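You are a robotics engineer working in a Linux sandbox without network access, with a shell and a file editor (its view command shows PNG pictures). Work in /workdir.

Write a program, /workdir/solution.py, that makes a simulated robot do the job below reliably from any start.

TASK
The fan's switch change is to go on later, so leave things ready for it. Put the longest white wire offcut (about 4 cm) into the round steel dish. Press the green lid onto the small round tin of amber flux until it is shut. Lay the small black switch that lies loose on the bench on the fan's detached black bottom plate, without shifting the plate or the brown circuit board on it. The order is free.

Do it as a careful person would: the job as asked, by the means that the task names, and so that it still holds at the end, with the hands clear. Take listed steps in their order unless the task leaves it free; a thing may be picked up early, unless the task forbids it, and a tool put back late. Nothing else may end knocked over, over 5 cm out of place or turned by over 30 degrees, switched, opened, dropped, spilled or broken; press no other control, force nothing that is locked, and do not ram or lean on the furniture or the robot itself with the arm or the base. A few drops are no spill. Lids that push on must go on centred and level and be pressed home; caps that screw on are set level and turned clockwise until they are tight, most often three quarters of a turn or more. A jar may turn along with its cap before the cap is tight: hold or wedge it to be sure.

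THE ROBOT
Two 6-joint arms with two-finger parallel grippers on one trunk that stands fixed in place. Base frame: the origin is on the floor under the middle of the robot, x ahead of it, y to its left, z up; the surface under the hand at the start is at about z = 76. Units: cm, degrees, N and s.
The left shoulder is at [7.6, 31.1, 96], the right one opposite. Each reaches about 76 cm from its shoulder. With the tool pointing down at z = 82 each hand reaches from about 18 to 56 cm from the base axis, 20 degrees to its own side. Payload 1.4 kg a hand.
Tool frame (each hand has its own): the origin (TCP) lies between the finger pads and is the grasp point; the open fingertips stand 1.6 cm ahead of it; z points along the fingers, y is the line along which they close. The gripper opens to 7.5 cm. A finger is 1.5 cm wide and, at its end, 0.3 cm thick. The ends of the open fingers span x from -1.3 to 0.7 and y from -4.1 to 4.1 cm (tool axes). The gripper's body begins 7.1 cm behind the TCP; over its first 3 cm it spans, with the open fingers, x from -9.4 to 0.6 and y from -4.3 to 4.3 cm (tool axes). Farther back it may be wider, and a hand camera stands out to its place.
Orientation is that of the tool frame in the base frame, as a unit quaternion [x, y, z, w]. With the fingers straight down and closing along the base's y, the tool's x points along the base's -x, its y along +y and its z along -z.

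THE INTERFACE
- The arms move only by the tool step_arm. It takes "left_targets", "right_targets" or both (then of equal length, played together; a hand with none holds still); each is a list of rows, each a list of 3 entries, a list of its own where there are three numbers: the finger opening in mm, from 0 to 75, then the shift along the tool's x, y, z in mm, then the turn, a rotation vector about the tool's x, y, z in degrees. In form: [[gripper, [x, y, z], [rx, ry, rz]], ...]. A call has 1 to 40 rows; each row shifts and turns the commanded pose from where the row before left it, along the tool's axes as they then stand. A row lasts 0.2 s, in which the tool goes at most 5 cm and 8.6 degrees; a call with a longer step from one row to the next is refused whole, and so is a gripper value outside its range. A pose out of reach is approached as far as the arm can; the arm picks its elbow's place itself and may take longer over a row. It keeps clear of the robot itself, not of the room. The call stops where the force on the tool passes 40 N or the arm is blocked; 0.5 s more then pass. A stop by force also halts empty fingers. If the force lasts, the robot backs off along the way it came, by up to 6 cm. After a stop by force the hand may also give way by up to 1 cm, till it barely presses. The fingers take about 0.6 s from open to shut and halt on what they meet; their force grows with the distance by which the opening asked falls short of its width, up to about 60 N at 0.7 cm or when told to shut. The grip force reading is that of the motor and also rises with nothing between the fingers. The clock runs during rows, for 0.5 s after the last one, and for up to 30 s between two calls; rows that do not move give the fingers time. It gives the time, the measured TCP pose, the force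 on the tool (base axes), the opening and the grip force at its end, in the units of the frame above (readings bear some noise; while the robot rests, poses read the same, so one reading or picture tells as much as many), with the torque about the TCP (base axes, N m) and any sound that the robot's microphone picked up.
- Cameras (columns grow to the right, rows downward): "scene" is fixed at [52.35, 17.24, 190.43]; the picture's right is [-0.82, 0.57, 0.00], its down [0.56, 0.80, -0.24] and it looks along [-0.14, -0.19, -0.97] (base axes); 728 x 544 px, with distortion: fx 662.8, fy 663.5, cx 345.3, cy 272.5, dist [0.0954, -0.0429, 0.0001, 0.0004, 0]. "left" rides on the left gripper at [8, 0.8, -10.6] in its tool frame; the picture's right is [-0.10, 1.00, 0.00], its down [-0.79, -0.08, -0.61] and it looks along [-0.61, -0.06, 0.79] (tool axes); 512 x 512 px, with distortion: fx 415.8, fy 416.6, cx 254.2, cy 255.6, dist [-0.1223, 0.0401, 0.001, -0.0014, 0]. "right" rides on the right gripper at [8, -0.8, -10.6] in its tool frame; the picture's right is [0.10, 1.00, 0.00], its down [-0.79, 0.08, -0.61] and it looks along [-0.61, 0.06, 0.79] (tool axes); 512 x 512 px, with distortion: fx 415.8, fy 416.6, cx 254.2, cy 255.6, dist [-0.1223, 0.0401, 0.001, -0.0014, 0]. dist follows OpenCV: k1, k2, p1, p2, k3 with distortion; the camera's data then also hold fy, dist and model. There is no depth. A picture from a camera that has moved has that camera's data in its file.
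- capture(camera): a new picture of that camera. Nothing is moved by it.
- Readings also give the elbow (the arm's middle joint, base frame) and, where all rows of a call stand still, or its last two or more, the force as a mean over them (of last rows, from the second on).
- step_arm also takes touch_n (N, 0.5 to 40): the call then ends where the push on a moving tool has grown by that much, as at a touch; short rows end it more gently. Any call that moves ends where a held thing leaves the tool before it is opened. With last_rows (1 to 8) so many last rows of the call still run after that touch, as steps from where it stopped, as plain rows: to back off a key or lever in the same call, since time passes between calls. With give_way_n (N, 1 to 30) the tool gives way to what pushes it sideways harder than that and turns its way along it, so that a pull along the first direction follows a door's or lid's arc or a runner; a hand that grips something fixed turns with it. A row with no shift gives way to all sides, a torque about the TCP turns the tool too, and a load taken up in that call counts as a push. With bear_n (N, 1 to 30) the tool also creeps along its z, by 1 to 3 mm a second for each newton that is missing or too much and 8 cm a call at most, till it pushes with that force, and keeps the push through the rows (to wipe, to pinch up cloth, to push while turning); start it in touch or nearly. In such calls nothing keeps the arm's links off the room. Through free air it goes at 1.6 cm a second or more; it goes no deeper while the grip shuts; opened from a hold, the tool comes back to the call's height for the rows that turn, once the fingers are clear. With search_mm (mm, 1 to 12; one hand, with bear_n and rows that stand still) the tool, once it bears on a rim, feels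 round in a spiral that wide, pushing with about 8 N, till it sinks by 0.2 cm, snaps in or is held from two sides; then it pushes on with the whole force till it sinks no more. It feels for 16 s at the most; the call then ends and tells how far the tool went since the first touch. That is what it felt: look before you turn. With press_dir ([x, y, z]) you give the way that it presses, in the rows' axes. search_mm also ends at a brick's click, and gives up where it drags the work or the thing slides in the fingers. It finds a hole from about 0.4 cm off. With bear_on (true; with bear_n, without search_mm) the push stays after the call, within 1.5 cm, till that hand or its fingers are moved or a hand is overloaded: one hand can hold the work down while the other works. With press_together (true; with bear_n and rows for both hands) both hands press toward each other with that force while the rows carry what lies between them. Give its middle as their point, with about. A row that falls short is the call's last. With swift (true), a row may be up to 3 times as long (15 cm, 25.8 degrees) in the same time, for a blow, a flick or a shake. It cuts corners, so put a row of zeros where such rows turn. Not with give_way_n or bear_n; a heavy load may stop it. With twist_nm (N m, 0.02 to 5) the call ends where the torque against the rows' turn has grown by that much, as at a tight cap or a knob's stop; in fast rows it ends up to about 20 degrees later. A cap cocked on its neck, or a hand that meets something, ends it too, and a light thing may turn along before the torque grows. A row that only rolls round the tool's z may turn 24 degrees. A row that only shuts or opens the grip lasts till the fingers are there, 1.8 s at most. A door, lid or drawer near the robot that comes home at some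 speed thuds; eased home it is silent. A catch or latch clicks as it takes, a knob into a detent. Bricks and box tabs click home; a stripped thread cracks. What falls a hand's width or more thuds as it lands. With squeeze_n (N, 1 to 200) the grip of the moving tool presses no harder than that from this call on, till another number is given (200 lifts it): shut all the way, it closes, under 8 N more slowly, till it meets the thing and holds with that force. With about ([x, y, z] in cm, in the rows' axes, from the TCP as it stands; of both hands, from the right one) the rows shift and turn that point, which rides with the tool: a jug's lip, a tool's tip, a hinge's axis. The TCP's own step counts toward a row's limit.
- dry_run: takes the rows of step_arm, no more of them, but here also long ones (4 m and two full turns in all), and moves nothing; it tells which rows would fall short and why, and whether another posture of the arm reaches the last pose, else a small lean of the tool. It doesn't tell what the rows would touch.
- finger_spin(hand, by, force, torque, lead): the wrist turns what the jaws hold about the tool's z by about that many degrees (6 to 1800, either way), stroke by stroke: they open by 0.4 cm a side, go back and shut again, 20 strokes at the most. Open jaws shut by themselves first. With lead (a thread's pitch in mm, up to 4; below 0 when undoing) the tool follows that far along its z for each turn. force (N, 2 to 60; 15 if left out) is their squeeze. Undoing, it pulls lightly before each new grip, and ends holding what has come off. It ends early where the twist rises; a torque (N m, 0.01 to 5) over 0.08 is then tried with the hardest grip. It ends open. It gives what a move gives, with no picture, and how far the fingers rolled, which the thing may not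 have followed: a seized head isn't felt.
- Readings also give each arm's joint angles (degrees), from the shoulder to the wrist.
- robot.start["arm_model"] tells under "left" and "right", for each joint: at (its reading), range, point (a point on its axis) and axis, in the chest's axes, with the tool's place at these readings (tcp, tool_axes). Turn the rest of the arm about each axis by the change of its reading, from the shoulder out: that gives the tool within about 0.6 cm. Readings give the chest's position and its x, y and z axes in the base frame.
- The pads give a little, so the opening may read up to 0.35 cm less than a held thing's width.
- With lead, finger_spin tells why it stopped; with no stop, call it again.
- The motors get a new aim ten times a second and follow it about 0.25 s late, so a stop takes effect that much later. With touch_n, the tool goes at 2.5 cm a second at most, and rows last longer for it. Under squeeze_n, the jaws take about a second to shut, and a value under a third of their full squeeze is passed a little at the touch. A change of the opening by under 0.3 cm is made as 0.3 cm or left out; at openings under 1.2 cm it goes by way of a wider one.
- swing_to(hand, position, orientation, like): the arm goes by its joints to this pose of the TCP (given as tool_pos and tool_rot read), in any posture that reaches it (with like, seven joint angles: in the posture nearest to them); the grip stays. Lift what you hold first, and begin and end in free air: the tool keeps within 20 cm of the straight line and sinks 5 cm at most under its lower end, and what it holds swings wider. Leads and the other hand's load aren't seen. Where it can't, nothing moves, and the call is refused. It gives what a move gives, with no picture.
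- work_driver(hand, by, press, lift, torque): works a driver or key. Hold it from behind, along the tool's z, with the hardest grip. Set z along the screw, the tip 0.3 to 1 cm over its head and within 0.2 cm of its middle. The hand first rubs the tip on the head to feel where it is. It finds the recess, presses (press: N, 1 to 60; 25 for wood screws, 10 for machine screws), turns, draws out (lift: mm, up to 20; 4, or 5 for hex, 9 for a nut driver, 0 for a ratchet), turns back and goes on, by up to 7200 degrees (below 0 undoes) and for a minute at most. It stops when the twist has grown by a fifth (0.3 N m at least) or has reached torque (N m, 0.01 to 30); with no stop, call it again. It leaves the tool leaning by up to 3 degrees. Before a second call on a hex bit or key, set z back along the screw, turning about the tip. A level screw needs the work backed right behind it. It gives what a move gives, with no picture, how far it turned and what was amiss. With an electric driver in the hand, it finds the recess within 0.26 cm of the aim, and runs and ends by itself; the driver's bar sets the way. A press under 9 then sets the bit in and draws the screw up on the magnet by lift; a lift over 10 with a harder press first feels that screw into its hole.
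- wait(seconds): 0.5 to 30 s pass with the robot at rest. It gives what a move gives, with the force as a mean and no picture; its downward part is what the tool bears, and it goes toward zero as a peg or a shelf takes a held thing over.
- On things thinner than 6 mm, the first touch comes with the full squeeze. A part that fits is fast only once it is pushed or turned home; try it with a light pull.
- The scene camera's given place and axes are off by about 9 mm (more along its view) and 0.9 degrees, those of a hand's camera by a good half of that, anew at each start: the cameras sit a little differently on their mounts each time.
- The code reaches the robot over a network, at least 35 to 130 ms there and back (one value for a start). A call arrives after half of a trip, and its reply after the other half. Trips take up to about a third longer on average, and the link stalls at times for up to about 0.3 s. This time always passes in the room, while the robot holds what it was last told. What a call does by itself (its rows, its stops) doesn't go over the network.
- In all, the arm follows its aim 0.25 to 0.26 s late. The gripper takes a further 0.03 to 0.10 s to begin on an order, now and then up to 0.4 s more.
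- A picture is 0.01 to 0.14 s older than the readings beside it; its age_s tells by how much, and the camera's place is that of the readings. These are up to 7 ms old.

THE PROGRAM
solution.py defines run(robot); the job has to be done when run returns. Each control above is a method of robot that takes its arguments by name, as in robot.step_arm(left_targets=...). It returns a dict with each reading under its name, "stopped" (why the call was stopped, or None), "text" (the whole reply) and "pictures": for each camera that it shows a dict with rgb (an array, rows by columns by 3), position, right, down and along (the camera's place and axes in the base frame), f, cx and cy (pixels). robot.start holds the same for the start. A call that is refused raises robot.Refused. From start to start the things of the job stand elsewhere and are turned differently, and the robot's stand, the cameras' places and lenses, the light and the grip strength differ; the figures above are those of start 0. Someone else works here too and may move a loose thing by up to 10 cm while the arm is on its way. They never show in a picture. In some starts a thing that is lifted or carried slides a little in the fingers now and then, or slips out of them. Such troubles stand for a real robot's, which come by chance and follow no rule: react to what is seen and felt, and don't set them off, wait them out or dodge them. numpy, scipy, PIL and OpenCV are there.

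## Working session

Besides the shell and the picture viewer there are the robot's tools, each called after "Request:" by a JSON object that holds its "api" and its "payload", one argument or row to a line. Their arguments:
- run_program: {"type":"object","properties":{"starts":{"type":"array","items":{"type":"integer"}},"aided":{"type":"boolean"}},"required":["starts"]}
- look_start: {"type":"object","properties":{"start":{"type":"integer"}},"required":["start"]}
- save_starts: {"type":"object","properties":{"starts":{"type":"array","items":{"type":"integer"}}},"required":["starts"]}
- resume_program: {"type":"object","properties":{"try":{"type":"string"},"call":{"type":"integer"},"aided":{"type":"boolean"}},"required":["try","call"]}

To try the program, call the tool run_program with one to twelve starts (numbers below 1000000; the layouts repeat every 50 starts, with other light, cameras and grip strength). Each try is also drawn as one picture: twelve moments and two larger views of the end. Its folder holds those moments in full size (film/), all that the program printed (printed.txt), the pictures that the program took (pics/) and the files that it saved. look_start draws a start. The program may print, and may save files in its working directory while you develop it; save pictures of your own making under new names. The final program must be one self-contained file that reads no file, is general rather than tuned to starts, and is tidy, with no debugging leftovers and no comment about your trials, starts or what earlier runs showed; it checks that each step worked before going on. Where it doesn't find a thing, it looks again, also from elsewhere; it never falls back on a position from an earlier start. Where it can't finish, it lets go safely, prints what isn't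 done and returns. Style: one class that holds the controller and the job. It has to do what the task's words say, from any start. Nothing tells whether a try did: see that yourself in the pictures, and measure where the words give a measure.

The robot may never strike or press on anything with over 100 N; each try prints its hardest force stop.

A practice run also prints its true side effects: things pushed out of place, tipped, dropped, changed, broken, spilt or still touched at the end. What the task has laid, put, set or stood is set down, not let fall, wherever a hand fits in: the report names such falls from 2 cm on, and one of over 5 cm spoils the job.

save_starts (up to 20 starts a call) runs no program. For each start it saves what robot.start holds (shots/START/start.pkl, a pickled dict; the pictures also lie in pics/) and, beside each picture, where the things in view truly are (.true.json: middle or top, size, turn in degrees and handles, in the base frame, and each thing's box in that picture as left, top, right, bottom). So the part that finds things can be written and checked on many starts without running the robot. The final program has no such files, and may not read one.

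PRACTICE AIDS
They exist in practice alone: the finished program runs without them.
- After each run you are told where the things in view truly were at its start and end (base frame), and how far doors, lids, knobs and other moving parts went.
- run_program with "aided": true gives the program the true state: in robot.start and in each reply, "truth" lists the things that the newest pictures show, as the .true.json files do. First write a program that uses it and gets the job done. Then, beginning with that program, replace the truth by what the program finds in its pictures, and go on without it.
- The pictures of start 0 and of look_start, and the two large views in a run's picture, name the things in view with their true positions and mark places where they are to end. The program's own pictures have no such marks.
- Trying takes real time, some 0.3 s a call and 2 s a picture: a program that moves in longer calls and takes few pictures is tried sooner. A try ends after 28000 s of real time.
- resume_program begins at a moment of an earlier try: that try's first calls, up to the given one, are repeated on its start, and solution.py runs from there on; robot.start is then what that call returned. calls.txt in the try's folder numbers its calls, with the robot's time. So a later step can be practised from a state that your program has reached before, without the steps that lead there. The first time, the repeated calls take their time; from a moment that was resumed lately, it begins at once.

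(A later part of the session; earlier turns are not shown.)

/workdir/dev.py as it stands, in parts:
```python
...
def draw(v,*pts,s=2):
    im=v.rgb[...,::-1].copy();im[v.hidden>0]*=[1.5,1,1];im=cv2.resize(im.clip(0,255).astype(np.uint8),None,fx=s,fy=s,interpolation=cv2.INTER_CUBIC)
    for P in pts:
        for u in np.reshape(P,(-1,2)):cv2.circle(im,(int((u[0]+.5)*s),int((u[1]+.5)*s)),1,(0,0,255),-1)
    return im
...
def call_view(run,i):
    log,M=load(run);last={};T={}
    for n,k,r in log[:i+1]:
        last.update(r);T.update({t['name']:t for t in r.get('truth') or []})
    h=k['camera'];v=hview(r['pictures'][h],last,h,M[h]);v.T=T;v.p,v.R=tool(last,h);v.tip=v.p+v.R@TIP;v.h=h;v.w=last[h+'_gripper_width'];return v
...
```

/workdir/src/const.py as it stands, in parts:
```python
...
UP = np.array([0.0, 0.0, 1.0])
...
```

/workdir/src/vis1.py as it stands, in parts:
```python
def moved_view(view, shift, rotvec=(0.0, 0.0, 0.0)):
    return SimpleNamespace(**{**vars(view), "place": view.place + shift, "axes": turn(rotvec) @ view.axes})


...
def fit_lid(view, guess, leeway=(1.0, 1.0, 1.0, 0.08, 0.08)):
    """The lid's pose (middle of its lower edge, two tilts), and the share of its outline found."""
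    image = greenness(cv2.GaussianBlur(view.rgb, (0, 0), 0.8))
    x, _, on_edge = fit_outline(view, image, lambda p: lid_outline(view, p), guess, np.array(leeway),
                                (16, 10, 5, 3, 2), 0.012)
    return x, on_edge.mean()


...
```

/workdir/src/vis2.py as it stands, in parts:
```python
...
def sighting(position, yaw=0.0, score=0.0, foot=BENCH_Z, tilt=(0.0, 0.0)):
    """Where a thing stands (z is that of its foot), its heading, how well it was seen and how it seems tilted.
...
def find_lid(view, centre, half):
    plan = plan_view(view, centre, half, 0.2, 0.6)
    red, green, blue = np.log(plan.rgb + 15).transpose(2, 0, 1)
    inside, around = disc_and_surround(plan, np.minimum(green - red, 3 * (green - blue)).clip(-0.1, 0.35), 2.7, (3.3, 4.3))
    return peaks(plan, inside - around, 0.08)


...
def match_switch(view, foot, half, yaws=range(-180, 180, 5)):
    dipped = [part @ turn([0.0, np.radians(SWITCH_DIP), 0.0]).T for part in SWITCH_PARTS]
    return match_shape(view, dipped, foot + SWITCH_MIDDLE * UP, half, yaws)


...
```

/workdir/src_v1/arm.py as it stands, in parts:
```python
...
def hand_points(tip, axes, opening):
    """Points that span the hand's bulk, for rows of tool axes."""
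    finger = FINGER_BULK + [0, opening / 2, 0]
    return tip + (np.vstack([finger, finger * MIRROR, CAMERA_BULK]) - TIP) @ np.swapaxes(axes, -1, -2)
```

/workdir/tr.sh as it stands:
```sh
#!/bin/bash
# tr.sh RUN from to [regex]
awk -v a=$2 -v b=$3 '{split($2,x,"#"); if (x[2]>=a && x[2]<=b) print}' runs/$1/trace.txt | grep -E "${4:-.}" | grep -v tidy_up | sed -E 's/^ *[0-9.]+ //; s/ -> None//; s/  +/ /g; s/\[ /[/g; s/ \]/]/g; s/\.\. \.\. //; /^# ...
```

```bash
cd /workdir && cat src/vis1.py src/vis2.py src/vis3.py; cat dev.py; cat lg.py; ls runs | tail -20
```

```text
def moved_view(view, shift, rotvec=(0.0, 0.0, 0.0)):
    return SimpleNamespace(**{**vars(view), "place": view.place + shift, "axes": turn(rotvec) @ view.axes})


def log_grey(view, blur=0.8):
    return cv2.GaussianBlur(np.log(view.grey + 10), (0, 0), blur)


def fit_camera_mount(view, opening):
    """Correct a hand camera's pose (given in tool axes) by the fingers that it sees."""
    points, tangents = polyline(FINGER + [0, opening / 2, 0], 0.2)
    points, tangents = np.vstack([points, points * MIRROR]), np.vstack([-tangents, tangents * MIRROR])
    image = log_grey(view)
    span = np.arange(-1.8, 1.81, 0.2)
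    shifts = np.stack(np.meshgrid(span, span, span), axis=-1).reshape(-1, 3)
    pixels, normals = edge_pixels(view, points[None, ::2] - shifts[:, None], tangents[None, ::2])
    shift = shifts[np.clip(edge_strength(image, pixels, normals, 4), -0.3, 0.3).mean(axis=1).argmax()]
    x, _, on_edge = fit_outline(view, image, lambda p: edge_pixels(moved_view(view, p[:3], p[3:]), points, tangents),
                                np.r_[shift, 0, 0, 0], np.repeat([0.5, 0.006], 3), (8, 4, 2), 0.04)
    return moved_view(view, x[:3], x[3:]), on_edge.mean()


def hide(view, outline, border):
    pixels = outline.round().astype(np.int32)
    cv2.fillPoly(view.hidden, [pixels], 1.0)
    cv2.polylines(view.hidden, [pixels], True, 1.0, border)


def hide_gripper(view, position, axes, opening):
    outline = np.vstack([FINGER[0] + [-2.5, 0, -3], FINGER, FINGER[-1] + [0.1, 1.1, -1.5]]) + [0, opening / 2, 0]
    body = np.array([[0.7, -9, -5.5], [0.7, 0, -5.5], [0.7, 9, -5.5], [0.7, 9, -7.5], [0.7, -9, -7.5], [0.7, -9, -5.5]])
    for shape in (outline, outline * MIRROR, body):
        hide(view, project(view, position + polyline(shape, 0.1)[0] @ axes.T), 5)
    view.hidden[int(0.85 * len(view.hidden)):] = 1.0


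def circle(x, radius, height=0.0, count=96):
    """A circle round x[:3], tilted by x[3:5], and its direction (clockwise from above)."""
    angles = np.linspace(0, 2 * np.pi, count, endpoint=False)
    radial = np.column_stack([np.cos(angles), np.sin(angles), np.zeros(count)])
    axes = turn([x[3], x[4], 0.0])
    return x[:3] + (radius * radial + height * UP) @ axes.T, np.cross(radial, UP) @ axes.T


def normal_of(x):
    return turn([x[3], x[4], 0.0]) @ UP


def greenness(rgb):
    return (rgb[..., 1] - 0.5 * (rgb[..., 0] + rgb[..., 2])) / (rgb.sum(axis=-1) + 40)


def lid_outline(view, x):
    """The lid's silhouette: at each bearing, the outermost of its profile's circles."""
    rings = [edge_pixels(view, *circle(x, radius, height)) for radius, height in LID_PROFILE]
    pixels, inward = np.array([ring[0] for ring in rings]), rings[1][1]
    outermost = (pixels * inward).sum(axis=2).argmin(axis=0)
    return pixels[outermost, np.arange(len(inward))], inward


def fit_lid(view, guess, leeway=(1.0, 1.0, 1.0, 0.08, 0.08)):
    """The lid's pose (middle of its lower edge, two tilts), and the share of its outline found."""
    image = greenness(cv2.GaussianBlur(view.rgb, (0, 0), 0.8))
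    x, _, on_edge = fit_outline(view, image, lambda p: lid_outline(view, p), guess, np.array(leeway),
                                (16, 10, 5, 3, 2), 0.012)
    return x, on_edge.mean()


def fit_rim(view, guess, leeway=(1.0, 1.0, 1.0, 0.08, 0.08), reaches=(12, 8, 4, 2)):
    """The pose of the tin's bright rim, and the share of it found."""
    image = np.log(cv2.GaussianBlur(view.rgb[..., 1] + 2 * view.rgb[..., 2], (0, 0), 0.8) + 60)
    x, _, on_edge = fit_outline(view, image, lambda p: edge_pixels(view, *circle(p, RIM_RADIUS)), guess,
                                np.array(leeway), reaches, 0.06, ridge=True)
    return x, on_edge.mean()


def plan_view(view, centre, half, cell, height):
    """The picture laid flat on the level `height` over the bench; rows run along x, columns along y."""
    xs, ys = (c + np.arange(-h, h + cell / 2, cell) for c, h in zip(centre[:2], np.broadcast_to(half, 2)))
    grid = np.stack(np.meshgrid(xs, ys, [BENCH_Z + height], indexing="ij"), axis=-1)[:, :, 0]
    pixels = project(view, grid)
    return SimpleNamespace(rgb=sample(view.rgb, pixels), seen=in_sight(view, pixels), grid=grid, cell=cell)


def stencil(plan, reach):
    span = np.arange(-round(reach / plan.cell), round(reach / plan.cell) + 1) * plan.cell
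    return np.meshgrid(span, span, indexing="ij")


def mean_over(plan, image, shape, least=0.4):
    """The mean of the seen part of an image under a shape, at every place; NaN where too little is seen."""
    kernel, seen = (shape / shape.sum()).astype(np.float32), plan.seen.astype(np.float32)
    share = cv2.filter2D(seen, -1, kernel, borderType=cv2.BORDER_CONSTANT)
    total = cv2.filter2D(image.astype(np.float32) * seen, -1, kernel, borderType=cv2.BORDER_CONSTANT)
    return np.where(share > least, total / np.maximum(share, least), np.nan)


def disc_and_surround(plan, image, radius, ring):
    """The mean over a disc, and the highest mean among eight sectors of a ring round it."""
    u, v = stencil(plan, ring[1])
    distance, sector = np.hypot(u, v), np.floor(np.arctan2(v, u) / (np.pi / 4)) % 8
    around = [mean_over(plan, image, (distance > ring[0]) & (distance < ring[1]) & (sector == k)) for k in range(8)]
    return mean_over(plan, image, distance < radius), np.fmax.reduce(around)


def edge_field(plan, faint, blur=0.8, sharp=False):
    """Each cell's edge direction as a doubled angle, so that it doesn't matter which side is brighter.

    With `sharp`, soft shadows and reflections are left out.
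    """
    image = cv2.GaussianBlur(np.log(plan.rgb + 10), (0, 0), blur)
    if sharp:
        image -= cv2.GaussianBlur(image, (0, 0), 4 * blur)
    gx, gy = cv2.Sobel(image, cv2.CV_32F, 0, 1) / 8, cv2.Sobel(image, cv2.CV_32F, 1, 0) / 8
    weight = plan.seen / ((gx * gx + gy * gy).mean(axis=2) + faint ** 2)
    return [(part.mean(axis=2) * weight).astype(np.float32) for part in (gx * gx - gy * gy, 2 * gx * gy)]


def outline_score(plan, field, points, normals):
    """At every place: how well the edges follow an outline laid there (1 at best)."""
    cells = np.round(points[:, :2] / plan.cell).astype(int)
    pad, doubled = np.abs(cells).max(), 2 * np.arctan2(normals[:, 1], normals[:, 0])
    score = 0.0
    for part, weights in zip(field, (np.cos(doubled), np.sin(doubled))):
        kernel = np.zeros((2 * pad + 1, 2 * pad + 1), np.float32)
        np.add.at(kernel, tuple((cells + pad).T), weights / len(points))
        score = score + cv2.filter2D(part, -1, kernel, borderType=cv2.BORDER_CONSTANT)
    return score


def peaks(plan, score, least, apart=3.0, count=5):
    """The best places of a score map, best first."""
    score, found = np.nan_to_num(score, nan=-9.0), []
    while len(found) < count and score.max() > least:
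        place = plan.grid[np.unravel_index(score.argmax(), score.shape)]
        found.append(sighting(place, score=score.max()))
        score[np.linalg.norm(plan.grid - place, axis=-1) < apart] = -9.0
    return found


def sighting(position, yaw=0.0, score=0.0, foot=BENCH_Z, tilt=(0.0, 0.0)):
    """Where a thing stands (z is that of its foot), its heading, how well it was seen and how it seems tilted.

    It is `tracked` once a hand camera has seen it from close by.
    """
    return SimpleNamespace(position=np.array([position[0], position[1], foot]), yaw=float(yaw), score=float(score),
                           tilt=np.array([tilt[0], tilt[1], 0.0]), tracked=False)


def find_lid(view, centre, half):
    plan = plan_view(view, centre, half, 0.2, 0.6)
    red, green, blue = np.log(plan.rgb + 15).transpose(2, 0, 1)
    inside, around = disc_and_surround(plan, np.minimum(green - red, 3 * (green - blue)).clip(-0.1, 0.35), 2.7, (3.3, 4.3))
    return peaks(plan, inside - around, 0.08)


def find_tin(view, centre, half):
    """Round, amber things of the tin's size; glare can wash the amber out."""
    plan = plan_view(view, centre, np.add(half, 3.0), 0.2, RIM_HEIGHT)
    red, green, blue = np.log(plan.rgb + 15).transpose(2, 0, 1)
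    inside, around = disc_and_surround(plan, np.minimum(red - blue, 2 * (green - blue)).clip(0.0, 0.6), 2.4, (2.9, 3.9))
    warm = disc_and_surround(plan, red - green, 2.4, (2.9, 3.9))[0] > 0.0
    rim = circle(np.zeros(5), RIM_RADIUS)[0]
    return peaks(plan, warm * (outline_score(plan, edge_field(plan, 0.08), rim, rim) + 0.5 * (inside - around)), 0.4)


def odd_size(plan, width):
    return 2 * int(width / plan.cell / 2) + 1


def find_wire(view, centre, half):
    """Straight pale bars of the offcut's length and thickness."""
    plan = plan_view(view, centre, half, 0.08, 0.25)
    image = cv2.GaussianBlur(np.log(plan.rgb[..., 1:].mean(axis=2) + 15), (0, 0), 0.8)
    ridge = cv2.morphologyEx(image, cv2.MORPH_TOPHAT, cv2.getStructuringElement(cv2.MORPH_ELLIPSE, (odd_size(plan, 1.0),) * 2))
    crest = cv2.dilate(ridge, np.ones((odd_size(plan, 1.2),) * 2, np.uint8))
    count, labels, stats, _ = cv2.connectedComponentsWithStats(((ridge > 0.45 * crest) & (ridge > 0.08) & plan.seen).astype(np.uint8))
    found = []
    for label in np.flatnonzero(np.abs(stats[:, cv2.CC_STAT_AREA] * plan.cell ** 2 - 1.7) < 1.0):
        points = plan.grid[labels == label][:, :2]
        spread, directions = np.linalg.eigh(np.cov(points.T))
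        width, length = np.sqrt(12 * spread)
        if abs(length - WIRE_LENGTH) < 0.7 and 0.25 < width < 0.7:
            found.append(sighting(points.mean(axis=0), heading(directions[:, 1]), ridge[labels == label].mean()))
    return sorted(found, key=lambda seen: -seen.score)


def find_switch(view, centre, half):
    """Small things that stand out from the bare bench all round them."""
    plan = plan_view(view, centre, np.add(half, 3.0), 0.15, 0.6)
    grey = cv2.GaussianBlur(plan.rgb.mean(axis=2), (0, 0), 0.7)
    ground = cv2.medianBlur(np.where(plan.seen, grey, np.median(grey[plan.seen]) if plan.seen.any() else 0).astype(np.uint8), odd_size(plan, 4.0))
    contrast = np.abs(np.log((grey + 10) / (ground + 10.0)))
    inside, around = disc_and_surround(plan, (contrast - 0.15).clip(0, 0.5), 1.4, (2.0, 3.0))
    score = inside.clip(0, 0.12) + 0.1 * inside - 4 * around
    return peaks(plan, np.where((np.abs(plan.grid[..., :2] - centre[:2]) <= half).all(axis=-1), score, 0), 0.01, count=8)


def placed(points, x):
    """Points of a model that stands at x[:3] and heads x[3] degrees."""
    return x[:3] + np.asarray(points, float) @ turn(np.radians(x[3]) * UP).T


def shape_outline(view, parts, place, yaw):
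    """The edges of convex parts as this camera sees them on the level of `place`, and their normals."""
    lines = []
    for part in parts:
        corners = placed(part, np.r_[place, yaw])
        flat = view.place + (corners - view.place) * ((place[2] - view.place[2]) / (corners[:, 2:] - view.place[2]))
        hull = cv2.convexHull((flat - place)[:, :2].astype(np.float32))[:, 0]
        lines.append(polyline(np.vstack([hull, hull[:1]]), 0.08))
    points, tangents = (np.vstack(part) for part in zip(*lines))
    return points, tangents[:, ::-1] * [1, -1]


def match_shape(view, parts, middle, half, yaws=range(-180, 180, 5)):
    """Place and heading of a small thing whose middle lies within `half` of this one, seen from close by."""
    plan = plan_view(view, middle, half + 2.0, 0.045, middle[2] - BENCH_Z)
    field = edge_field(plan, 0.02, 1.0, sharp=True)
    within = np.linalg.norm(plan.grid - middle, axis=-1) < half
    found = [sighting(middle)]
    for yaw in yaws:
        score = within * outline_score(plan, field, *shape_outline(view, parts, middle, yaw))
        found += [sighting(seen.position, yaw, seen.score) for seen in peaks(plan, score, 0.0, count=1)]
    return max(found, key=lambda seen: seen.score)


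def match_wire(view, foot, half):
    return match_shape(view, WIRE_PARTS, foot + WIRE_RADIUS * UP, half)


def match_switch(view, foot, half, yaws=range(-180, 180, 5)):
    dipped = [part @ turn([0.0, np.radians(SWITCH_DIP), 0.0]).T for part in SWITCH_PARTS]
    return match_shape(view, dipped, foot + SWITCH_MIDDLE * UP, half, yaws)


def find_dish(view, centre, half):
    """Round rims of the dish's size."""
    plan = plan_view(view, centre, np.add(half, DISH_RADIUS), 0.2, DISH_HEIGHT)
    rim = circle(np.zeros(5), DISH_RADIUS)[0]
    return peaks(plan, outline_score(plan, edge_field(plan, 0.04), rim, rim), 0.3, apart=8.0)


def find_plate(view, centre, half):
    """The black plate by its outline; the brown board on it tells which way round it lies."""
    plan = plan_view(view, centre, np.add(half, 11.0), 0.3, PLATE_OUTLINE[0, 2])
    field, (points, tangents) = edge_field(plan, 0.12), polyline(PLATE_OUTLINE, 0.3)
    found = []
    for yaw in range(-180, 180, 3):
        pose = np.array([0, 0, 0, yaw])
        score = outline_score(plan, field, placed(points, pose), placed(np.cross(tangents, UP), pose))
        for seen in peaks(plan, score, 0.35, count=1):
            marks = [sample(view.rgb, project(view, placed(polyline(line, 0.2)[0], np.r_[seen.position, yaw])))
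                     for line in (BOARD_LINE, HOUSING_LINE)]
            brown, black = (np.median(np.log((rgb[:, 0] + 10) / (rgb[:, 1] + 10))) for rgb in marks)
            found.append(sighting(seen.position, yaw, seen.score + np.clip(brown - black, -0.15, 0.15)))
    return sorted(found, key=lambda seen: -seen.score)[:1]


def match_housing(view, plate, half):
    """The plate's pose from close by, by its housing's corner and vents; their size tells how far off they are."""
    middle = np.array([-6.0, 5.4, CLEAR_PATCH[2]])
    lines = [polyline(HOUSING_CORNER, 0.15)] + [polyline(vent, 0.07) for vent in VENTS]
    points, tangents = (np.vstack(part) for part in zip(*lines))
    found = [sighting(plate.position, plate.yaw)]
    for rise in np.arange(-1.5, 2.1, 0.25):
        plan = plan_view(view, placed(middle, np.r_[plate.position, plate.yaw]), half + 3.0, 0.07, middle[2] + rise)
        field = edge_field(plan, 0.05, 0.8)
        for yaw in plate.yaw + np.arange(-12, 13, 3):
            pose = np.array([0, 0, 0, yaw])
            score = outline_score(plan, field, placed(points - middle, pose), placed(np.cross(tangents, UP), pose))
            for seen in peaks(plan, score, 0.0, count=1):
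                found.append(sighting(seen.position - placed(middle, pose), yaw, seen.score, BENCH_Z + rise))
    return max(found, key=lambda seen: seen.score)


def spot_wire(view, near, half):
    for seen in find_wire(view, near.position, half + WIRE_LENGTH / 2):
        if seen.score > 0.35 and not (near.tracked and abs(wrap(2 * (seen.yaw - near.yaw))) > 40):
            return seen
    return None


def spot_switch(view, near, half):
    if near.tracked:
        best = match_switch(view, near.position, half, near.yaw + np.arange(-15, 16, 5))
        return best if best.score > 0.3 else None
    places = [seen.position for seen in find_switch(view, near.position, half)[:3]] + [near.position]
    best = max((match_switch(view, place, 2.0) for place in places), key=lambda seen: seen.score)
    return best if best.score > 0.42 else None


def spot_lid(view, near, half):
    places = [near.position] + [seen.position for seen in find_lid(view, near.position, half + 3.0)[:2]]
    x, found = max((fit_lid(view, np.r_[place, 0, 0]) for place in places), key=lambda fit: fit[1])
    return sighting(x, 0.0, found, x[2], x[3:]) if found > 0.6 else None


def spot_tin(view, near, half):
    places = [near.position] + [seen.position for seen in find_tin(view, near.position, half)[:2]]
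    x, found = max((fit_rim(view, np.r_[place + RIM_HEIGHT * UP, 0, 0]) for place in places), key=lambda fit: fit[1])
    return sighting(x, 0.0, found, x[2] - RIM_HEIGHT, x[3:]) if found > 0.3 else None


def spot_dish(view, near, half):
    return next((seen for seen in find_dish(view, near.position, half) if seen.score > 0.36), None)


def spot_plate(view, near, half):
    seen = match_housing(view, near, half)
    return seen if seen.score > 0.45 else None


def kind(find, spot, area, radius, height, hollow=0.0, opening=3.0, width=0.0):
    """How a thing is found from afar and spotted from close by, the room that it takes, and how it is held."""
    return SimpleNamespace(**locals())


KINDS = {"plate": kind(find_plate, spot_plate, FAR_AREA, 10.5, 4.0),
         "dish": kind(find_dish, spot_dish, FAR_AREA, 7.5, DISH_HEIGHT, hollow=5.5),
         "lid": kind(find_lid, spot_lid, NEAR_AREA, 2.9, 0.8, opening=7.5, width=5.8),
         "tin": kind(find_tin, spot_tin, NEAR_AREA, 2.7, RIM_HEIGHT),
         "wire": kind(find_wire, spot_wire, NEAR_AREA, 2.0, 0.4, opening=2.0, width=0.4),
         "switch": kind(find_switch, spot_switch, NEAR_AREA, 1.8, 1.5, opening=3.2, width=1.2)}


import pickle,json,glob,sys
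for f in ['head','const','geo','vis1']+[x for x in ['vis2','vis3','arm','job'] if glob.glob(f'src/{x}.py')]: exec(compile(open(f'/workdir/src/{f}.py').read(),f,'exec'))
from mont import mont
np.set_printoptions(precision=2,suppress=True,linewidth=200)
def tool(r,h):return np.array(r[h+'_tool_pos']),Rotation.from_quat(r[h+'_tool_rot']).as_matrix()
def mount(d,h):
    v=make_view(d['pictures'][h]);p,R=tool(d,h);v.place=R.T@(v.place-p);v.axes=R.T@v.axes
    return fit_camera_mount(v,d[h+'_gripper_width'])
def hview(pic,r,h,m):
    v=make_view(pic);p,R=tool(r,h);v.place=p+R@m.place;v.axes=R@m.axes;hide_gripper(v,p,R,r[h+'_gripper_width']);return v
def views(run):
    log=pickle.load(open(f'runs/{run}/log.pkl','rb'));d=log[0][2];M={h:mount(d,h)[0] for h in ['left','right']};last=dict(d)
    for n,k,r in log:
        last.update(r)
        if n=='capture' and k['camera']!='scene':
            h=k['camera'];v=hview(r['pictures'][h],last,h,M[h]);v.T={t['name']:t for t in r.get('truth',[])};v.p,v.R=tool(last,h);v.h=h;v.w=last[h+'_gripper_width'];v.q=np.array(last[h+'_joint angles']);yield v
def draw(v,*pts,s=2):
    im=v.rgb[...,::-1].copy();im[v.hidden>0]*=[1.5,1,1];im=cv2.resize(im.clip(0,255).astype(np.uint8),None,fx=s,fy=s,interpolation=cv2.INTER_CUBIC)
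    for P in pts:
        for u in np.reshape(P,(-1,2)):cv2.circle(im,(int((u[0]+.5)*s),int((u[1]+.5)*s)),1,(0,0,255),-1)
    return im
import re,functools
@functools.lru_cache(3)
def load(run):
    log=pickle.load(open(f'runs/{run}/log.pkl','rb'));return log,{h:mount(log[0][2],h)[0] for h in ['left','right']}
def call_view(run,i):
    log,M=load(run);last={};T={}
    for n,k,r in log[:i+1]:
        last.update(r);T.update({t['name']:t for t in r.get('truth') or []})
    h=k['camera'];v=hview(r['pictures'][h],last,h,M[h]);v.T=T;v.p,v.R=tool(last,h);v.tip=v.p+v.R@TIP;v.h=h;v.w=last[h+'_gripper_width'];return v
def calls(run,pat):
    return [(int(re.search(r'#(\d+)',l).group(1)),l) for l in open(f'runs/{run}/trace.txt') if re.search(pat,l)]
def runs(pat):return sorted(p.split('/')[1] for p in glob.glob(f'runs/{pat}/trace.txt'))
import pickle,sys,numpy as np
from scipy.spatial.transform import Rotation
np.set_printoptions(precision=2,suppress=True,linewidth=200)
L=pickle.load(open(f'runs/{sys.argv[1]}/log.pkl','rb'))
for i in range(int(sys.argv[2]),int(sys.argv[3])+1):
    n,k,r=L[i]
    if n!='step_arm':print(i,n,k);continue
    h=[x for x in k if 'targets' in x][0].split('_')[0];R=Rotation.from_quat(r[h+'_tool_rot']).as_matrix()
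    T=[(t['name'][:10],t['centre'],t['tilt']) for t in r.get('truth',[]) if len(sys.argv)>4 and t['name'].endswith(sys.argv[4])]
    print(i,h[0],'d',R@np.sum([x[1] for x in k[h+'_targets']],0)/10,'tip',r[h+'_tool_pos']+1.6*R[:,2],'F',r[h+'_wrist_force'],'w',r[h+'_gripper_width'],r['stopped'] or '',r.get('heard') or '',*T)
006_start0
007_start15
007_start2
007_start23
007_start38
008_start2
009_start0
009_start1
009_start3
009_start4
009_start5
009_start6
009_start7
009_start8
010_start10
010_start11
010_start3
010_start4
010_start5
010_start9
```

```bash
cd /workdir && ./tr.sh 010_start5 0 110 . 250
```

```text
#3 survey plate [64.1 -8. 76.] y21 s0.94; dish [59. 25.4 76.] y0 s0.78; lid [33.6 -16. 76.] y0 s0.39; tin [31.2 22.8 76.] y0 s0.97; wire [48.76 20.05 76.] y130 s0.75; switch [46.3 -20.2 76.] y0 s0.14
#3 choose left wire [48.76 20.05 85.] -> <-13,10,0>
#6 sight left wire 6.00 -> [49.68 21.35 76.] y133 s0.80 tip [49.01 19.98 85.66] lag 0.66 w 7.49 F 2.0 TRUE [49.7, 21.5, 76.2] y131.0 t0
#6 choose left wire [49.68 21.35 76.] -> <-47,8,0>
#8 sight left wire 2.50 -> [49.63 21.47 76.] y133 s0.74 tip [49.65 21.29 84.36] lag 0.36 w 2.03 F -1.1 TRUE [49.7, 21.5, 76.2] y131.0 t0
#10 XX sight Setback("the wire isn't where it was")
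#13 survey plate [64.1 -8. 76.] y21 s0.94; dish [59. 25.4 76.] y0 s0.78; lid [33.6 -16. 76.] y0 s0.39; tin [31.2 22.8 76.] y0 s0.98; wire [46.47 26.37 76.] y128 s0.78; switch [46.3 -20.2 76.] y0 s0.14
#13 choose right switch [46.3 -20.2 85.] -> <14,10,0>
#16 sight right switch 6.00 -> [48.67 -18.14 76.] y155 s0.55 tip [46.43 -20.2 85.64] lag 0.64 w 7.49 F 2.1 TRUE [48.0, -18.7, 76.7] y152.0 t16
#16 choose right plate [62.91 -2.24 80.] -> <26,40,-0>
#16 choose right switch [48.67 -18.14 76.] -> <-25,30,0>
#18 sight right switch 2.50 -> [48.76 -18.37 76.] y155 s0.52 tip [48.56 -18.18 83.8] lag -0.20 w 3.25 F -0.2 TRUE [48.0, -18.7, 76.7] y152.0 t16
#20 sight right switch 2.50 -> [48.63 -18.46 76.] y155 s0.55 tip [48.97 -18.17 81.11] lag 0.61 w 3.25 F 3.1 TRUE [48.0, -18.7, 76.7] y152.0 t16
#22 sight right switch 2.50 -> [48.67 -18.46 76.] y155 s0.44 tip [48.87 -18.22 79.06] lag 0.66 w 3.25 F 3.2 TRUE [48.0, -18.7, 76.7] y152.0 t16
#33 lower right [48.67 -18.46 76.] 1.50 -> True tip [48.64 -18.45 76.9] lag 1.25 w 3.25 F 6.8
#34 XX sight Setback("the switch isn't where it was")
#37 survey plate [64.1 -8. 76.] y21 s0.94; dish [59. 25.4 76.] y0 s0.78; lid [33.8 -15.8 76.] y0 s0.39; tin [31.2 22.8 76.] y0 s0.96; wire [46.47 26.37 76.] y129 s0.79; switch [52.75 -30.7 76.] y0 s0.14
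#37 choose left lid [33.8 -15.8 85.] -> <-59,30,0>
#40 XX sight Setback("the lid isn't where it was")
#43 survey plate [64.1 -8. 76.] y21 s0.94; dish [59. 25.4 76.] y0 s0.78; lid [33.8 -15.8 76.] y0 s0.39; tin [31.2 22.8 76.] y0 s0.96; wire [46.46 26.37 76.] y128 s0.77; switch [52.75 -30.7 76.] y0 s0.14
#43 choose left wire [46.46 26.37 85.] -> <-5,10,0>
#46 sight left wire 6.00 -> [47.38 27.67 76.] y131 s0.85 tip [46.53 26.37 85.5] lag 0.50 w 7.49 F 1.8 TRUE [47.4, 27.8, 76.2] y129.0 t0
#46 choose left wire [47.38 27.67 76.] -> <-49,15,0>
#48 sight left wire 2.50 -> [47.3 27.68 76.] y131 s0.74 tip [47.41 27.54 83.92] lag -0.08 w 1.96 F -0.4 TRUE [47.4, 27.8, 76.2] y129.0 t0
#50 sight left wire 2.50 -> [47.26 27.9 76.] y131 s0.91 tip [47.46 27.64 79.9] lag 0.50 w 1.96 F 1.0 TRUE [47.4, 27.8, 76.2] y129.0 t0
#52 sight left wire 2.50 -> [47.25 27.93 76.] y131 s0.93 tip [47.46 27.77 77.83] lag 0.53 w 1.96 F 0.8 TRUE [47.4, 27.8, 76.2] y129.0 t0
#62 lower left [47.25 27.93 76.] 1.50 -> True tip [47.24 27.94 76.01] lag 1.21 w 1.96 F 6.0
#63 sight left wire 2.50 -0.22 -> [47.3 27.91 76.] y132 s0.85 tip [47.24 27.94 76.01] lag 1.21 w 1.96 F 6.0 TRUE [47.4, 27.8, 76.2] y129.0 t0
#67 pick left wire .. tip [46.84 27.77 78.41] lag -0.63 w 0.32 F -1.4
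#67 choose left dish [61.42 26.61 77.5] -> <-3,24,0>
#69 carry left [56.93 26.88 82.3] <-3,24,0> tip [56.79 26.93 82.69] lag 0.39 w 0.32 F 0.9
#70 sight left dish 5.00 -> [60.12 27.1 76.] y0 s0.66 tip [56.79 26.93 82.69] lag 0.39 w 0.32 F 0.9 TRUE [60.0, 27.0, 78.1] y-90.0 t0
#72 carry left [59.12 27.16 80.7] <-3,24,0> tip [59.39 27.05 81.57] lag 0.87 w 0.32 F 1.2
#82 lower left [59.12 27.16 77.5] 1.50 -> True tip [59.2 27.12 77.73] lag 1.28 w 0.32 F 3.2
#85 release left tip [58.59 27.17 79.94] lag -1.00 w 1.71 F -2.6
#85 set_down left [59.12 27.16 77.5] <-3,24,0> tip [58.59 27.17 79.94] lag -1.00 w 1.71 F -2.6
#87 match_wire [59.46 27.06 76.] y-180 s0.76
#87 confirm left wire dish tip [58.3 27.13 81.58] lag -0.42 w 1.71 F 0.1
#87 stow_wire 
#90 survey plate [64.1 -8. 76.] y21 s0.94; dish [59. 25.4 76.] y0 s0.77; lid [33.8 -15.8 76.] y0 s0.39; tin [31.2 22.8 76.] y0 s0.98; switch [52.75 -30.7 76.] y0 s0.14
#90 choose right switch [52.75 -30.7 85.] -> <-1,10,0>
#93 XX sight Setback("the switch isn't where it was")
#96 survey plate [64.1 -8. 76.] y21 s0.94; dish [59. 25.4 76.] y0 s0.77; lid [33.8 -15.8 76.] y0 s0.39; tin [31.2 22.8 76.] y0 s0.99; switch [22.15 -18.25 76.] y0 s0.14
#96 choose left lid [33.8 -15.8 85.] -> <-59,30,0>
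#99 XX sight Setback("the lid isn't where it was")
#102 survey plate [64.1 -8. 76.] y21 s0.94; dish [59. 25.4 76.] y0 s0.77; lid [33.8 -15.8 76.] y0 s0.39; tin [31.2 22.8 76.] y0 s0.99; switch [22.15 -18.25 76.] y0 s0.13
#102 choose right switch [22.15 -18.25 85.] -> <36,0,0>
#105 XX sight Setback("the switch isn't where it was")
#108 survey plate [64.1 -8. 76.] y21 s0.94; dish [59. 25.4 76.] y0 s0.77; lid [33.8 -15.8 76.] y0 s0.39; tin [31.2 22.8 76.] y0 s0.98; switch [22.6 -0.25 76.] y0 s0.10
#108 choose left lid [33.8 -15.8 85.] -> <-59,30,0>
```

```bash
cd /workdir && rm -f v/*.png; cat mont.py; cat > t20.py <<'E'
from dev import *
ims=[]
for run,i in [('010_start5',22),('010_start5',34),('010_start5',40),('010_start9',67)]:
    v=call_view(run,i); ims.append(draw(v,s=1))
cv2.imwrite('v/a.png',np.vstack([np.hstack(ims[:2]),np.hstack(ims[2:])]))
E
python3 t20.py; ./tr.sh 010_start9 60 130 "XX|lid" 250
```

```text
import sys,cv2,numpy as np
def mont(files,cols,out,scale=1.0):
    ims=[cv2.imread(f) if isinstance(f,str) else f for f in files]
    ims=[cv2.resize(i,None,fx=scale,fy=scale,interpolation=cv2.INTER_AREA if scale<1 else cv2.INTER_CUBIC) for i in ims]
    h=max(i.shape[0] for i in ims);w=max(i.shape[1] for i in ims)
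    rows=(len(ims)+cols-1)//cols
    M=np.zeros((rows*h,cols*w,3),np.uint8)
    for k,i in enumerate(ims):
        r,c=divmod(k,cols);M[r*h:r*h+i.shape[0],c*w:c*w+i.shape[1]]=i
    cv2.imwrite(out,M)
if __name__=='__main__':
    mont(sys.argv[4:],int(sys.argv[1]),sys.argv[3],float(sys.argv[2]))
#64 survey plate [61.4 -12.5 76.] y21 s1.04; dish [56.2 20.4 76.] y0 s0.77; lid [32. -7.8 76.] y0 s0.40; tin [31.4 7.4 76.] y0 s1.01; wire [45.22 21.25 76.] y101 s0.75
#64 choose left lid [32. -7.8 85.] -> <-55,10,0>
#67 XX sight Setback("the lid isn't where it was")
#70 survey plate [61.4 -12.5 76.] y21 s1.04; dish [56.2 20.4 76.] y0 s0.76; lid [32. -8. 76.] y0 s0.40; tin [31.4 7.4 76.] y0 s1.02; wire [45.22 21.25 76.] y101 s0.75
#113 survey plate [61.4 -12.5 76.] y21 s1.04; dish [56.2 20.4 76.] y0 s0.75; lid [32. -8. 76.] y0 s0.40; tin [31.4 7.4 76.] y0 s1.01
#113 choose left lid [32. -8. 85.] -> <-56,10,0>
#116 XX sight Setback("the lid isn't where it was")
#119 survey plate [61.4 -12.5 76.] y21 s1.04; dish [56.2 20.2 76.] y0 s0.75; lid [32. -8. 76.] y0 s0.40; tin [31.4 7.4 76.] y0 s1.01
#119 choose left lid [32. -8. 85.] -> <-56,10,0>
#122 XX sight Setback("the lid isn't where it was")
#125 survey plate [61.4 -12.5 76.] y21 s1.04; dish [56.2 20.4 76.] y0 s0.75; lid [31.8 -8. 76.] y0 s0.40; tin [31.4 7.4 76.] y0 s1.01
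```

View /workdir/v/a.png

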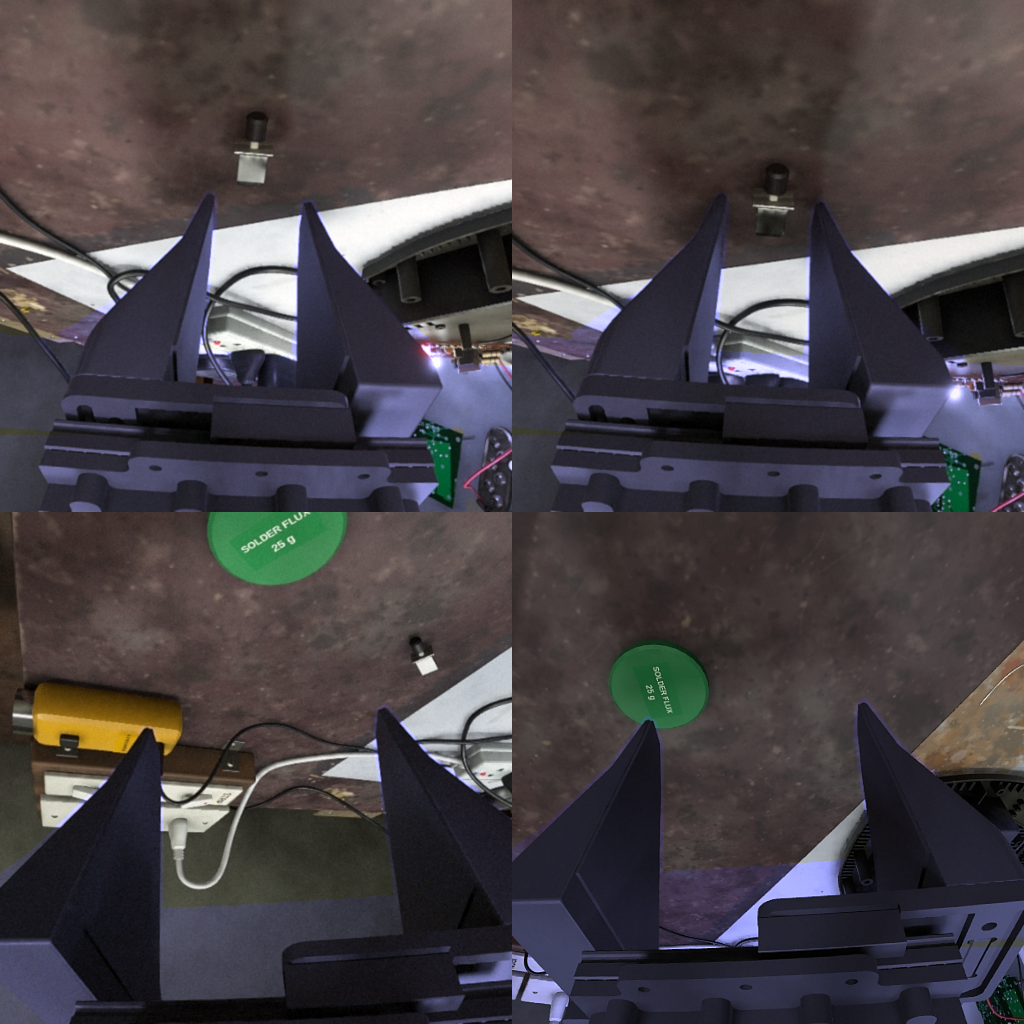

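```bash
cd /workdir && cat > t20.py <<'E'
from dev import *
for run,i,pl in [('010_start5',40,(33.8,-15.8)),('010_start9',67,(32,-7.8)),('010_start9',116,(32,-8))]:
    v=call_view(run,i); near=sighting(pl)
    print(run,i,'tip',v.tip,'true',v.T['flux tin lid']['centre'])
    for s in find_lid(v,near.position,9.0): print('  ',s.position,s.score,fit_lid(v,np.r_[s.position,0,0]))
E
python3 t20.py; ./tr.sh 010_start9 0 400 "sight|search|survey" 200 | head -40
```

```text
010_start5 40 tip [ 34.19 -15.89  85.79] true [35.1, -14.2, 76.4]
   [ 34.8 -15.2  76. ] 0.44214269518852234 (array([ 34.91, -14.96,  76.23,  -0.01,   0.03]), np.float64(0.5833333333333334))
010_start9 67 tip [32.23 -7.88 85.79] true [30.7, -11.7, 76.4]
   [ 29.8 -15.4  76. ] 0.43295323848724365 (array([ 29.7 , -14.99,  76.91,  -0.11,  -0.01]), np.float64(0.9270833333333334))
010_start9 116 tip [32.18 -8.14 85.7 ] true [30.7, -11.7, 76.4]
   [ 29.8 -15.4  76. ] 0.4253397583961487 (array([ 29.73, -14.99,  76.97,  -0.11,  -0.01]), np.float64(0.9270833333333334))
#3 survey plate [61.4 -12.5 76.] y21 s1.03; dish [56.2 20.4 76.] y0 s0.77; lid [32. -8. 76.] y0 s0.40; tin [31.4 7.4 76.] y0 s1.02; wire [46.96 15.56 76.] y100 s0.69; switch [46.15 -25.15 76.] y0 s0.1
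#6 sight left wire 6.00 -> [46.83 10.25 76.] y101 s0.77 tip [47.23 15.66 85.71] lag 0.71 w 7.49 F 3.3 TRUE [45.9, 12.1, 76.2] y-80.0 t0
#8 sight left wire 2.50 -> [45.97 9.95 76.] y100 s0.86 tip [46.79 10.27 83.87] lag -0.13 w 2.02 F 0.0 TRUE [45.9, 12.1, 76.2] y-80.0 t0
#10 XX sight Setback("the wire isn't where it was")
#13 survey plate [61.4 -12.5 76.] y21 s1.04; dish [56.2 20.4 76.] y0 s0.77; lid [32. -8. 76.] y0 s0.40; tin [31.4 7.4 76.] y0 s1.02; wire [45.22 21.24 76.] y101 s0.74; switch [46.15 -25. 76.] y0 s0.14
#16 sight right switch 6.00 -> [45.39 -28.81 76.] y30 s0.57 tip [46.3 -24.99 85.53] lag 0.53 w 7.49 F 1.2 TRUE [44.6, -29.5, 76.7] y32.0 t16
#18 sight right switch 2.50 -> [45.57 -28.99 76.] y30 s0.48 tip [45.3 -28.57 83.49] lag -0.51 w 3.26 F -0.6 TRUE [44.6, -29.5, 76.7] y32.0 t16
#20 sight right switch 2.50 -> [45.43 -29.12 76.] y30 s0.48 tip [45.75 -28.75 80.99] lag 0.49 w 3.26 F 2.1 TRUE [44.6, -29.5, 76.7] y32.0 t16
#22 sight right switch 2.50 -> [45.21 -29.26 76.] y30 s0.46 tip [45.71 -29. 78.91] lag 0.51 w 3.26 F 1.8 TRUE [44.6, -29.5, 76.7] y32.0 t16
#36 sight right switch 2.50 -0.00 -> [45.12 -29.3 76.] y30 s0.42 tip [45.24 -29.27 76.22] lag 1.07 w 3.26 F 5.5 TRUE [44.6, -29.5, 76.7] y32.0 t16
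#42 sight right plate 5.00 -> [60.41 -15.91 76.5] y21 s0.63 tip [53.06 -14.22 83.55] lag 0.25 w 1.34 F 0.4 TRUE [60.4, -16.4, 78.7] y-68.0 t0
#64 survey plate [61.4 -12.5 76.] y21 s1.04; dish [56.2 20.4 76.] y0 s0.77; lid [32. -7.8 76.] y0 s0.40; tin [31.4 7.4 76.] y0 s1.01; wire [45.22 21.25 76.] y101 s0.75
#67 XX sight Setback("the lid isn't where it was")
#70 survey plate [61.4 -12.5 76.] y21 s1.04; dish [56.2 20.4 76.] y0 s0.76; lid [32. -8. 76.] y0 s0.40; tin [31.4 7.4 76.] y0 s1.02; wire [45.22 21.25 76.] y101 s0.75
#73 sight left wire 6.00 -> [45.2 16.33 76.] y102 s0.82 tip [45.38 21.27 85.46] lag 0.46 w 7.49 F 1.7 TRUE [44.2, 17.8, 76.2] y-79.0 t0
#75 sight left wire 2.50 -> [44.67 15.97 76.] y100 s0.85 tip [45.32 16.44 84.25] lag 0.25 w 2.02 F 0.4 TRUE [44.2, 17.8, 76.2] y-79.0 t0
#77 sight left wire 2.50 -> [44.44 16.07 76.] y100 s0.93 tip [45.07 16.05 79.98] lag 0.58 w 2.02 F 2.3 TRUE [44.2, 17.8, 76.2] y-79.0 t0
#79 sight left wire 2.50 -> [44.27 16.24 76.] y100 s0.93 tip [44.81 16.13 77.89] lag 0.59 w 2.02 F 2.3 TRUE [44.2, 17.8, 76.2] y-79.0 t0
#88 sight left wire 2.50 0.14 -> [44.2 16.5 76.] y100 s0.85 tip [44.32 16.25 76.37] lag 1.07 w 1.98 F 5.3 TRUE [44.2, 17.8, 76.2] y-79.0 t0
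#95 sight left dish 5.00 -> [55.78 16.48 76.] y0 s0.53 tip [53.2 16. 82.58] lag 0.28 w 0.32 F -0.4 TRUE [55.0, 17.0, 78.1] y-90.0 t0
#113 survey plate [61.4 -12.5 76.] y21 s1.04; dish [56.2 20.4 76.] y0 s0.75; lid [32. -8. 76.] y0 s0.40; tin [31.4 7.4 76.] y0 s1.01
#116 XX sight Setback("the lid isn't where it was")
#119 survey plate [61.4 -12.5 76.] y21 s1.04; dish [56.2 20.2 76.] y0 s0.75; lid [32. -8. 76.] y0 s0.40; tin [31.4 7.4 76.] y0 s1.01
#122 XX sight Setback("the lid isn't where it was")
#125 survey plate [61.4 -12.5 76.] y21 s1.04; dish [56.2 20.4 76.] y0 s0.75; lid [31.8 -8. 76.] y0 s0.40; tin [31.4 7.4 76.] y0 s1.01
#137 search lid 
#140 sight right lid 6.00 -> [30.64 -10.24 75.75] y0 s1.00 t[2.26 0.72] tip [31.48 -10.38 85.54] lag 0.43 w 7.49 F 2.7 TRUE [30.7, -11.7, 76.4] y-54.0 t0
#142 sight right lid 2.50 -> [30.65 -10.25 75.94] y0 s1.00 t[2.12 0.82] tip [30.49 -10.22 83.65] lag -0.09 w 7.49 F 0.8 TRUE [30.7, -11.7, 76.4] y-54.0 t0
#144 sight right lid 2.50 -> [30.67 -10.51 75.9] y0 s1.00 t[2.69 -0.08] tip [30.68 -10.02 80.17] lag 0.43 w 7.49 F 1.0 TRUE [30.7, -11.7, 76.4] y-54.0 t0
#146 sight right lid 2.50 -> [30.63 -10.6 75.87] y0 s0.99 t[2.66 -0.91] tip [30.7 -10.18 78.03] lag 0.43 w 7.49 F 2.3 TRUE [30.7, -11.7, 76.4] y-54.0 t0
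#157 sight right lid 2.50 -0.10 -> [30.57 -10.7 75.92] y0 s0.91 t[2.75 -0.68] tip [30.61 -10.6 76.13] lag 1.03 w 7.49 F 7.1 TRUE [30.7, -11.7, 76.4] y-54.0 t0
#163 sight right tin 5.00 -> [29.61 5.19 76.15] y0 s0.81 t[4.01 0.15] tip [31.57 8.95 82.69] lag 0.39 w 5.73 F -0.9 TRUE [30.2, 3.7, 76.9] y115.0 t0
#191 sight right lid 2.50 -> [29.73 4.89 77.98] y0 s0.99 t[7.44 -1.62] tip [29.61 4.5 80.79] lag -0.61 w 7.10 F -2.2 TRUE [30.1, 3.5, 78.1] y-33.0 t8
```

```bash
cd /workdir && ./tr.sh 010_start5 185 260 . 220; cat > t20.py <<'E'
from dev import *
v=call_view('010_start5',34)
for sink in (0,0.3,0.6):
    s=match_switch(moved_view(v,-sink*UP),np.array([48.67,-18.46,76]),2.5,155+np.arange(-15,16,5));print(s.position,s.yaw,s.score)
print(hand_points(v.tip,v.R,3.2)[:,2].min())
E
python3 t20.py
```

```text
#191 search switch 
#191 choose right switch [48.62 -18.74 85.] -> <15,10,0>
#194 sight right switch 6.00 -> [48.76 -18.24 76.] y160 s0.53 tip [48.79 -18.66 85.67] lag 0.67 w 7.49 F 2.4 TRUE [48.0, -18.7, 76.7] y152.0 t16
#194 choose right plate [60.68 -3.81 80.] -> <26,36,0>
#194 choose right switch [48.76 -18.24 76.] -> <-20,30,0>
#196 sight right switch 2.50 -> [48.8 -18.29 76.] y155 s0.54 tip [48.63 -18.28 83.5] lag -0.50 w 3.18 F -0.3 TRUE [48.0, -18.7, 76.7] y152.0 t16
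#198 sight right switch 2.50 -> [48.76 -18.29 76.] y155 s0.55 tip [49.06 -18.11 81.09] lag 0.59 w 3.18 F 1.5 TRUE [48.0, -18.7, 76.7] y152.0 t16
#200 sight right switch 2.50 -> [48.76 -18.24 76.] y155 s0.51 tip [49. -18.12 79.04] lag 0.64 w 3.18 F 2.1 TRUE [48.0, -18.7, 76.7] y152.0 t16
#211 lower right [48.76 -18.24 76.] 1.50 -> True tip [48.79 -18.28 76.92] lag 1.27 w 3.18 F 7.4 TRUE lid-tin [0. 0. 0.7] t0
#212 sight right switch 2.50 0.50 -> [48.04 -18.11 76.] y155 s0.32 tip [48.79 -18.28 76.92] lag 1.27 w 3.18 F 7.4 TRUE [48.0, -18.7, 76.7] y152.0 t16
#215 sight right switch 2.50 -> [48.93 -18.2 76.] y155 s0.57 tip [47.65 -18.25 81.23] lag -0.77 w 3.18 F -2.5 TRUE [48.0, -18.7, 76.7] y152.0 t16
#217 sight right switch 2.50 -> [48.8 -18.38 76.] y155 s0.49 tip [48.73 -18.03 78.65] lag 0.25 w 3.18 F 1.9 TRUE [48.0, -18.7, 76.7] y152.0 t16
#228 lower right [48.8 -18.38 76.] 1.50 -> True tip [48.76 -18.44 76.92] lag 1.27 w 3.18 F 7.9 TRUE lid-tin [0. 0. 0.7] t0
#229 sight right switch 2.50 0.51 -> [48.08 -18.2 76.] y155 s0.31 tip [48.76 -18.44 76.92] lag 1.27 w 3.18 F 7.9 TRUE [48.0, -18.7, 76.7] y152.0 t16
#232 sight right switch 2.50 -> [48.98 -18.2 76.] y155 s0.53 tip [47.74 -18.41 81.21] lag -0.79 w 3.18 F -2.9 TRUE [48.0, -18.7, 76.7] y152.0 t16
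#234 sight right switch 2.50 -> [48.75 -18.29 76.] y155 s0.51 tip [48.85 -18.14 78.71] lag 0.31 w 3.18 F 1.8 TRUE [48.0, -18.7, 76.7] y152.0 t16
#245 lower right [48.75 -18.29 76.] 1.50 -> True tip [48.75 -18.3 76.93] lag 1.28 w 3.18 F 6.8 TRUE lid-tin [0. 0. 0.7] t0
#246 sight right switch 2.50 0.51 -> [47.72 -18.07 76.] y155 s0.35 tip [48.75 -18.3 76.93] lag 1.28 w 3.18 F 6.8 TRUE [48.0, -18.7, 76.7] y152.0 t16
#247 XX pick Setback("the fingers didn't come down round the switch")
#250 survey plate [64.1 -8. 76.] y21 s0.86; dish [59. 25.4 76.] y0 s0.78; lid [31. 23.4 76.] y0 s0.43; tin [54.8 38.4 76.] y0 s0.49; switch [46.3 -20.2 76.] y0 s0.14
#250 choose right switch [46.3 -20.2 85.] -> <14,10,0>
#253 sight right switch 6.00 -> [48.72 -18.1 76.] y155 s0.53 tip [46.44 -20.22 85.6] lag 0.60 w 7.49 F 1.2 TRUE [48.0, -18.7, 76.7] y152.0 t16
#253 choose right plate [62.95 -2.2 80.] -> <26,40,0>
#253 choose right switch [48.72 -18.1 76.] -> <-25,30,0>
#255 sight right switch 2.50 -> [48.72 -18.37 76.] y155 s0.52 tip [48.58 -18.17 83.77] lag -0.23 w 3.15 F -0.4 TRUE [48.0, -18.7, 76.7] y152.0 t16
#257 sight right switch 2.50 -> [48.58 -18.37 76.] y155 s0.53 tip [48.84 -18.11 81.16] lag 0.66 w 3.15 F 3.0 TRUE [48.0, -18.7, 76.7] y152.0 t16
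#259 sight right switch 2.50 -> [48.72 -18.37 76.] y155 s0.49 tip [48.72 -18.17 79.01] lag 0.61 w 3.15 F 2.2 TRUE [48.0, -18.7, 76.7] y152.0 t16
[ 48.71 -18.42  76.  ] 155.0 0.298911452293396
[ 48.35 -18.28  76.  ] 155.0 0.29044756293296814
[ 47.36 -17.88  76.  ] 155.0 0.28865960240364075
76.47823510753156
```

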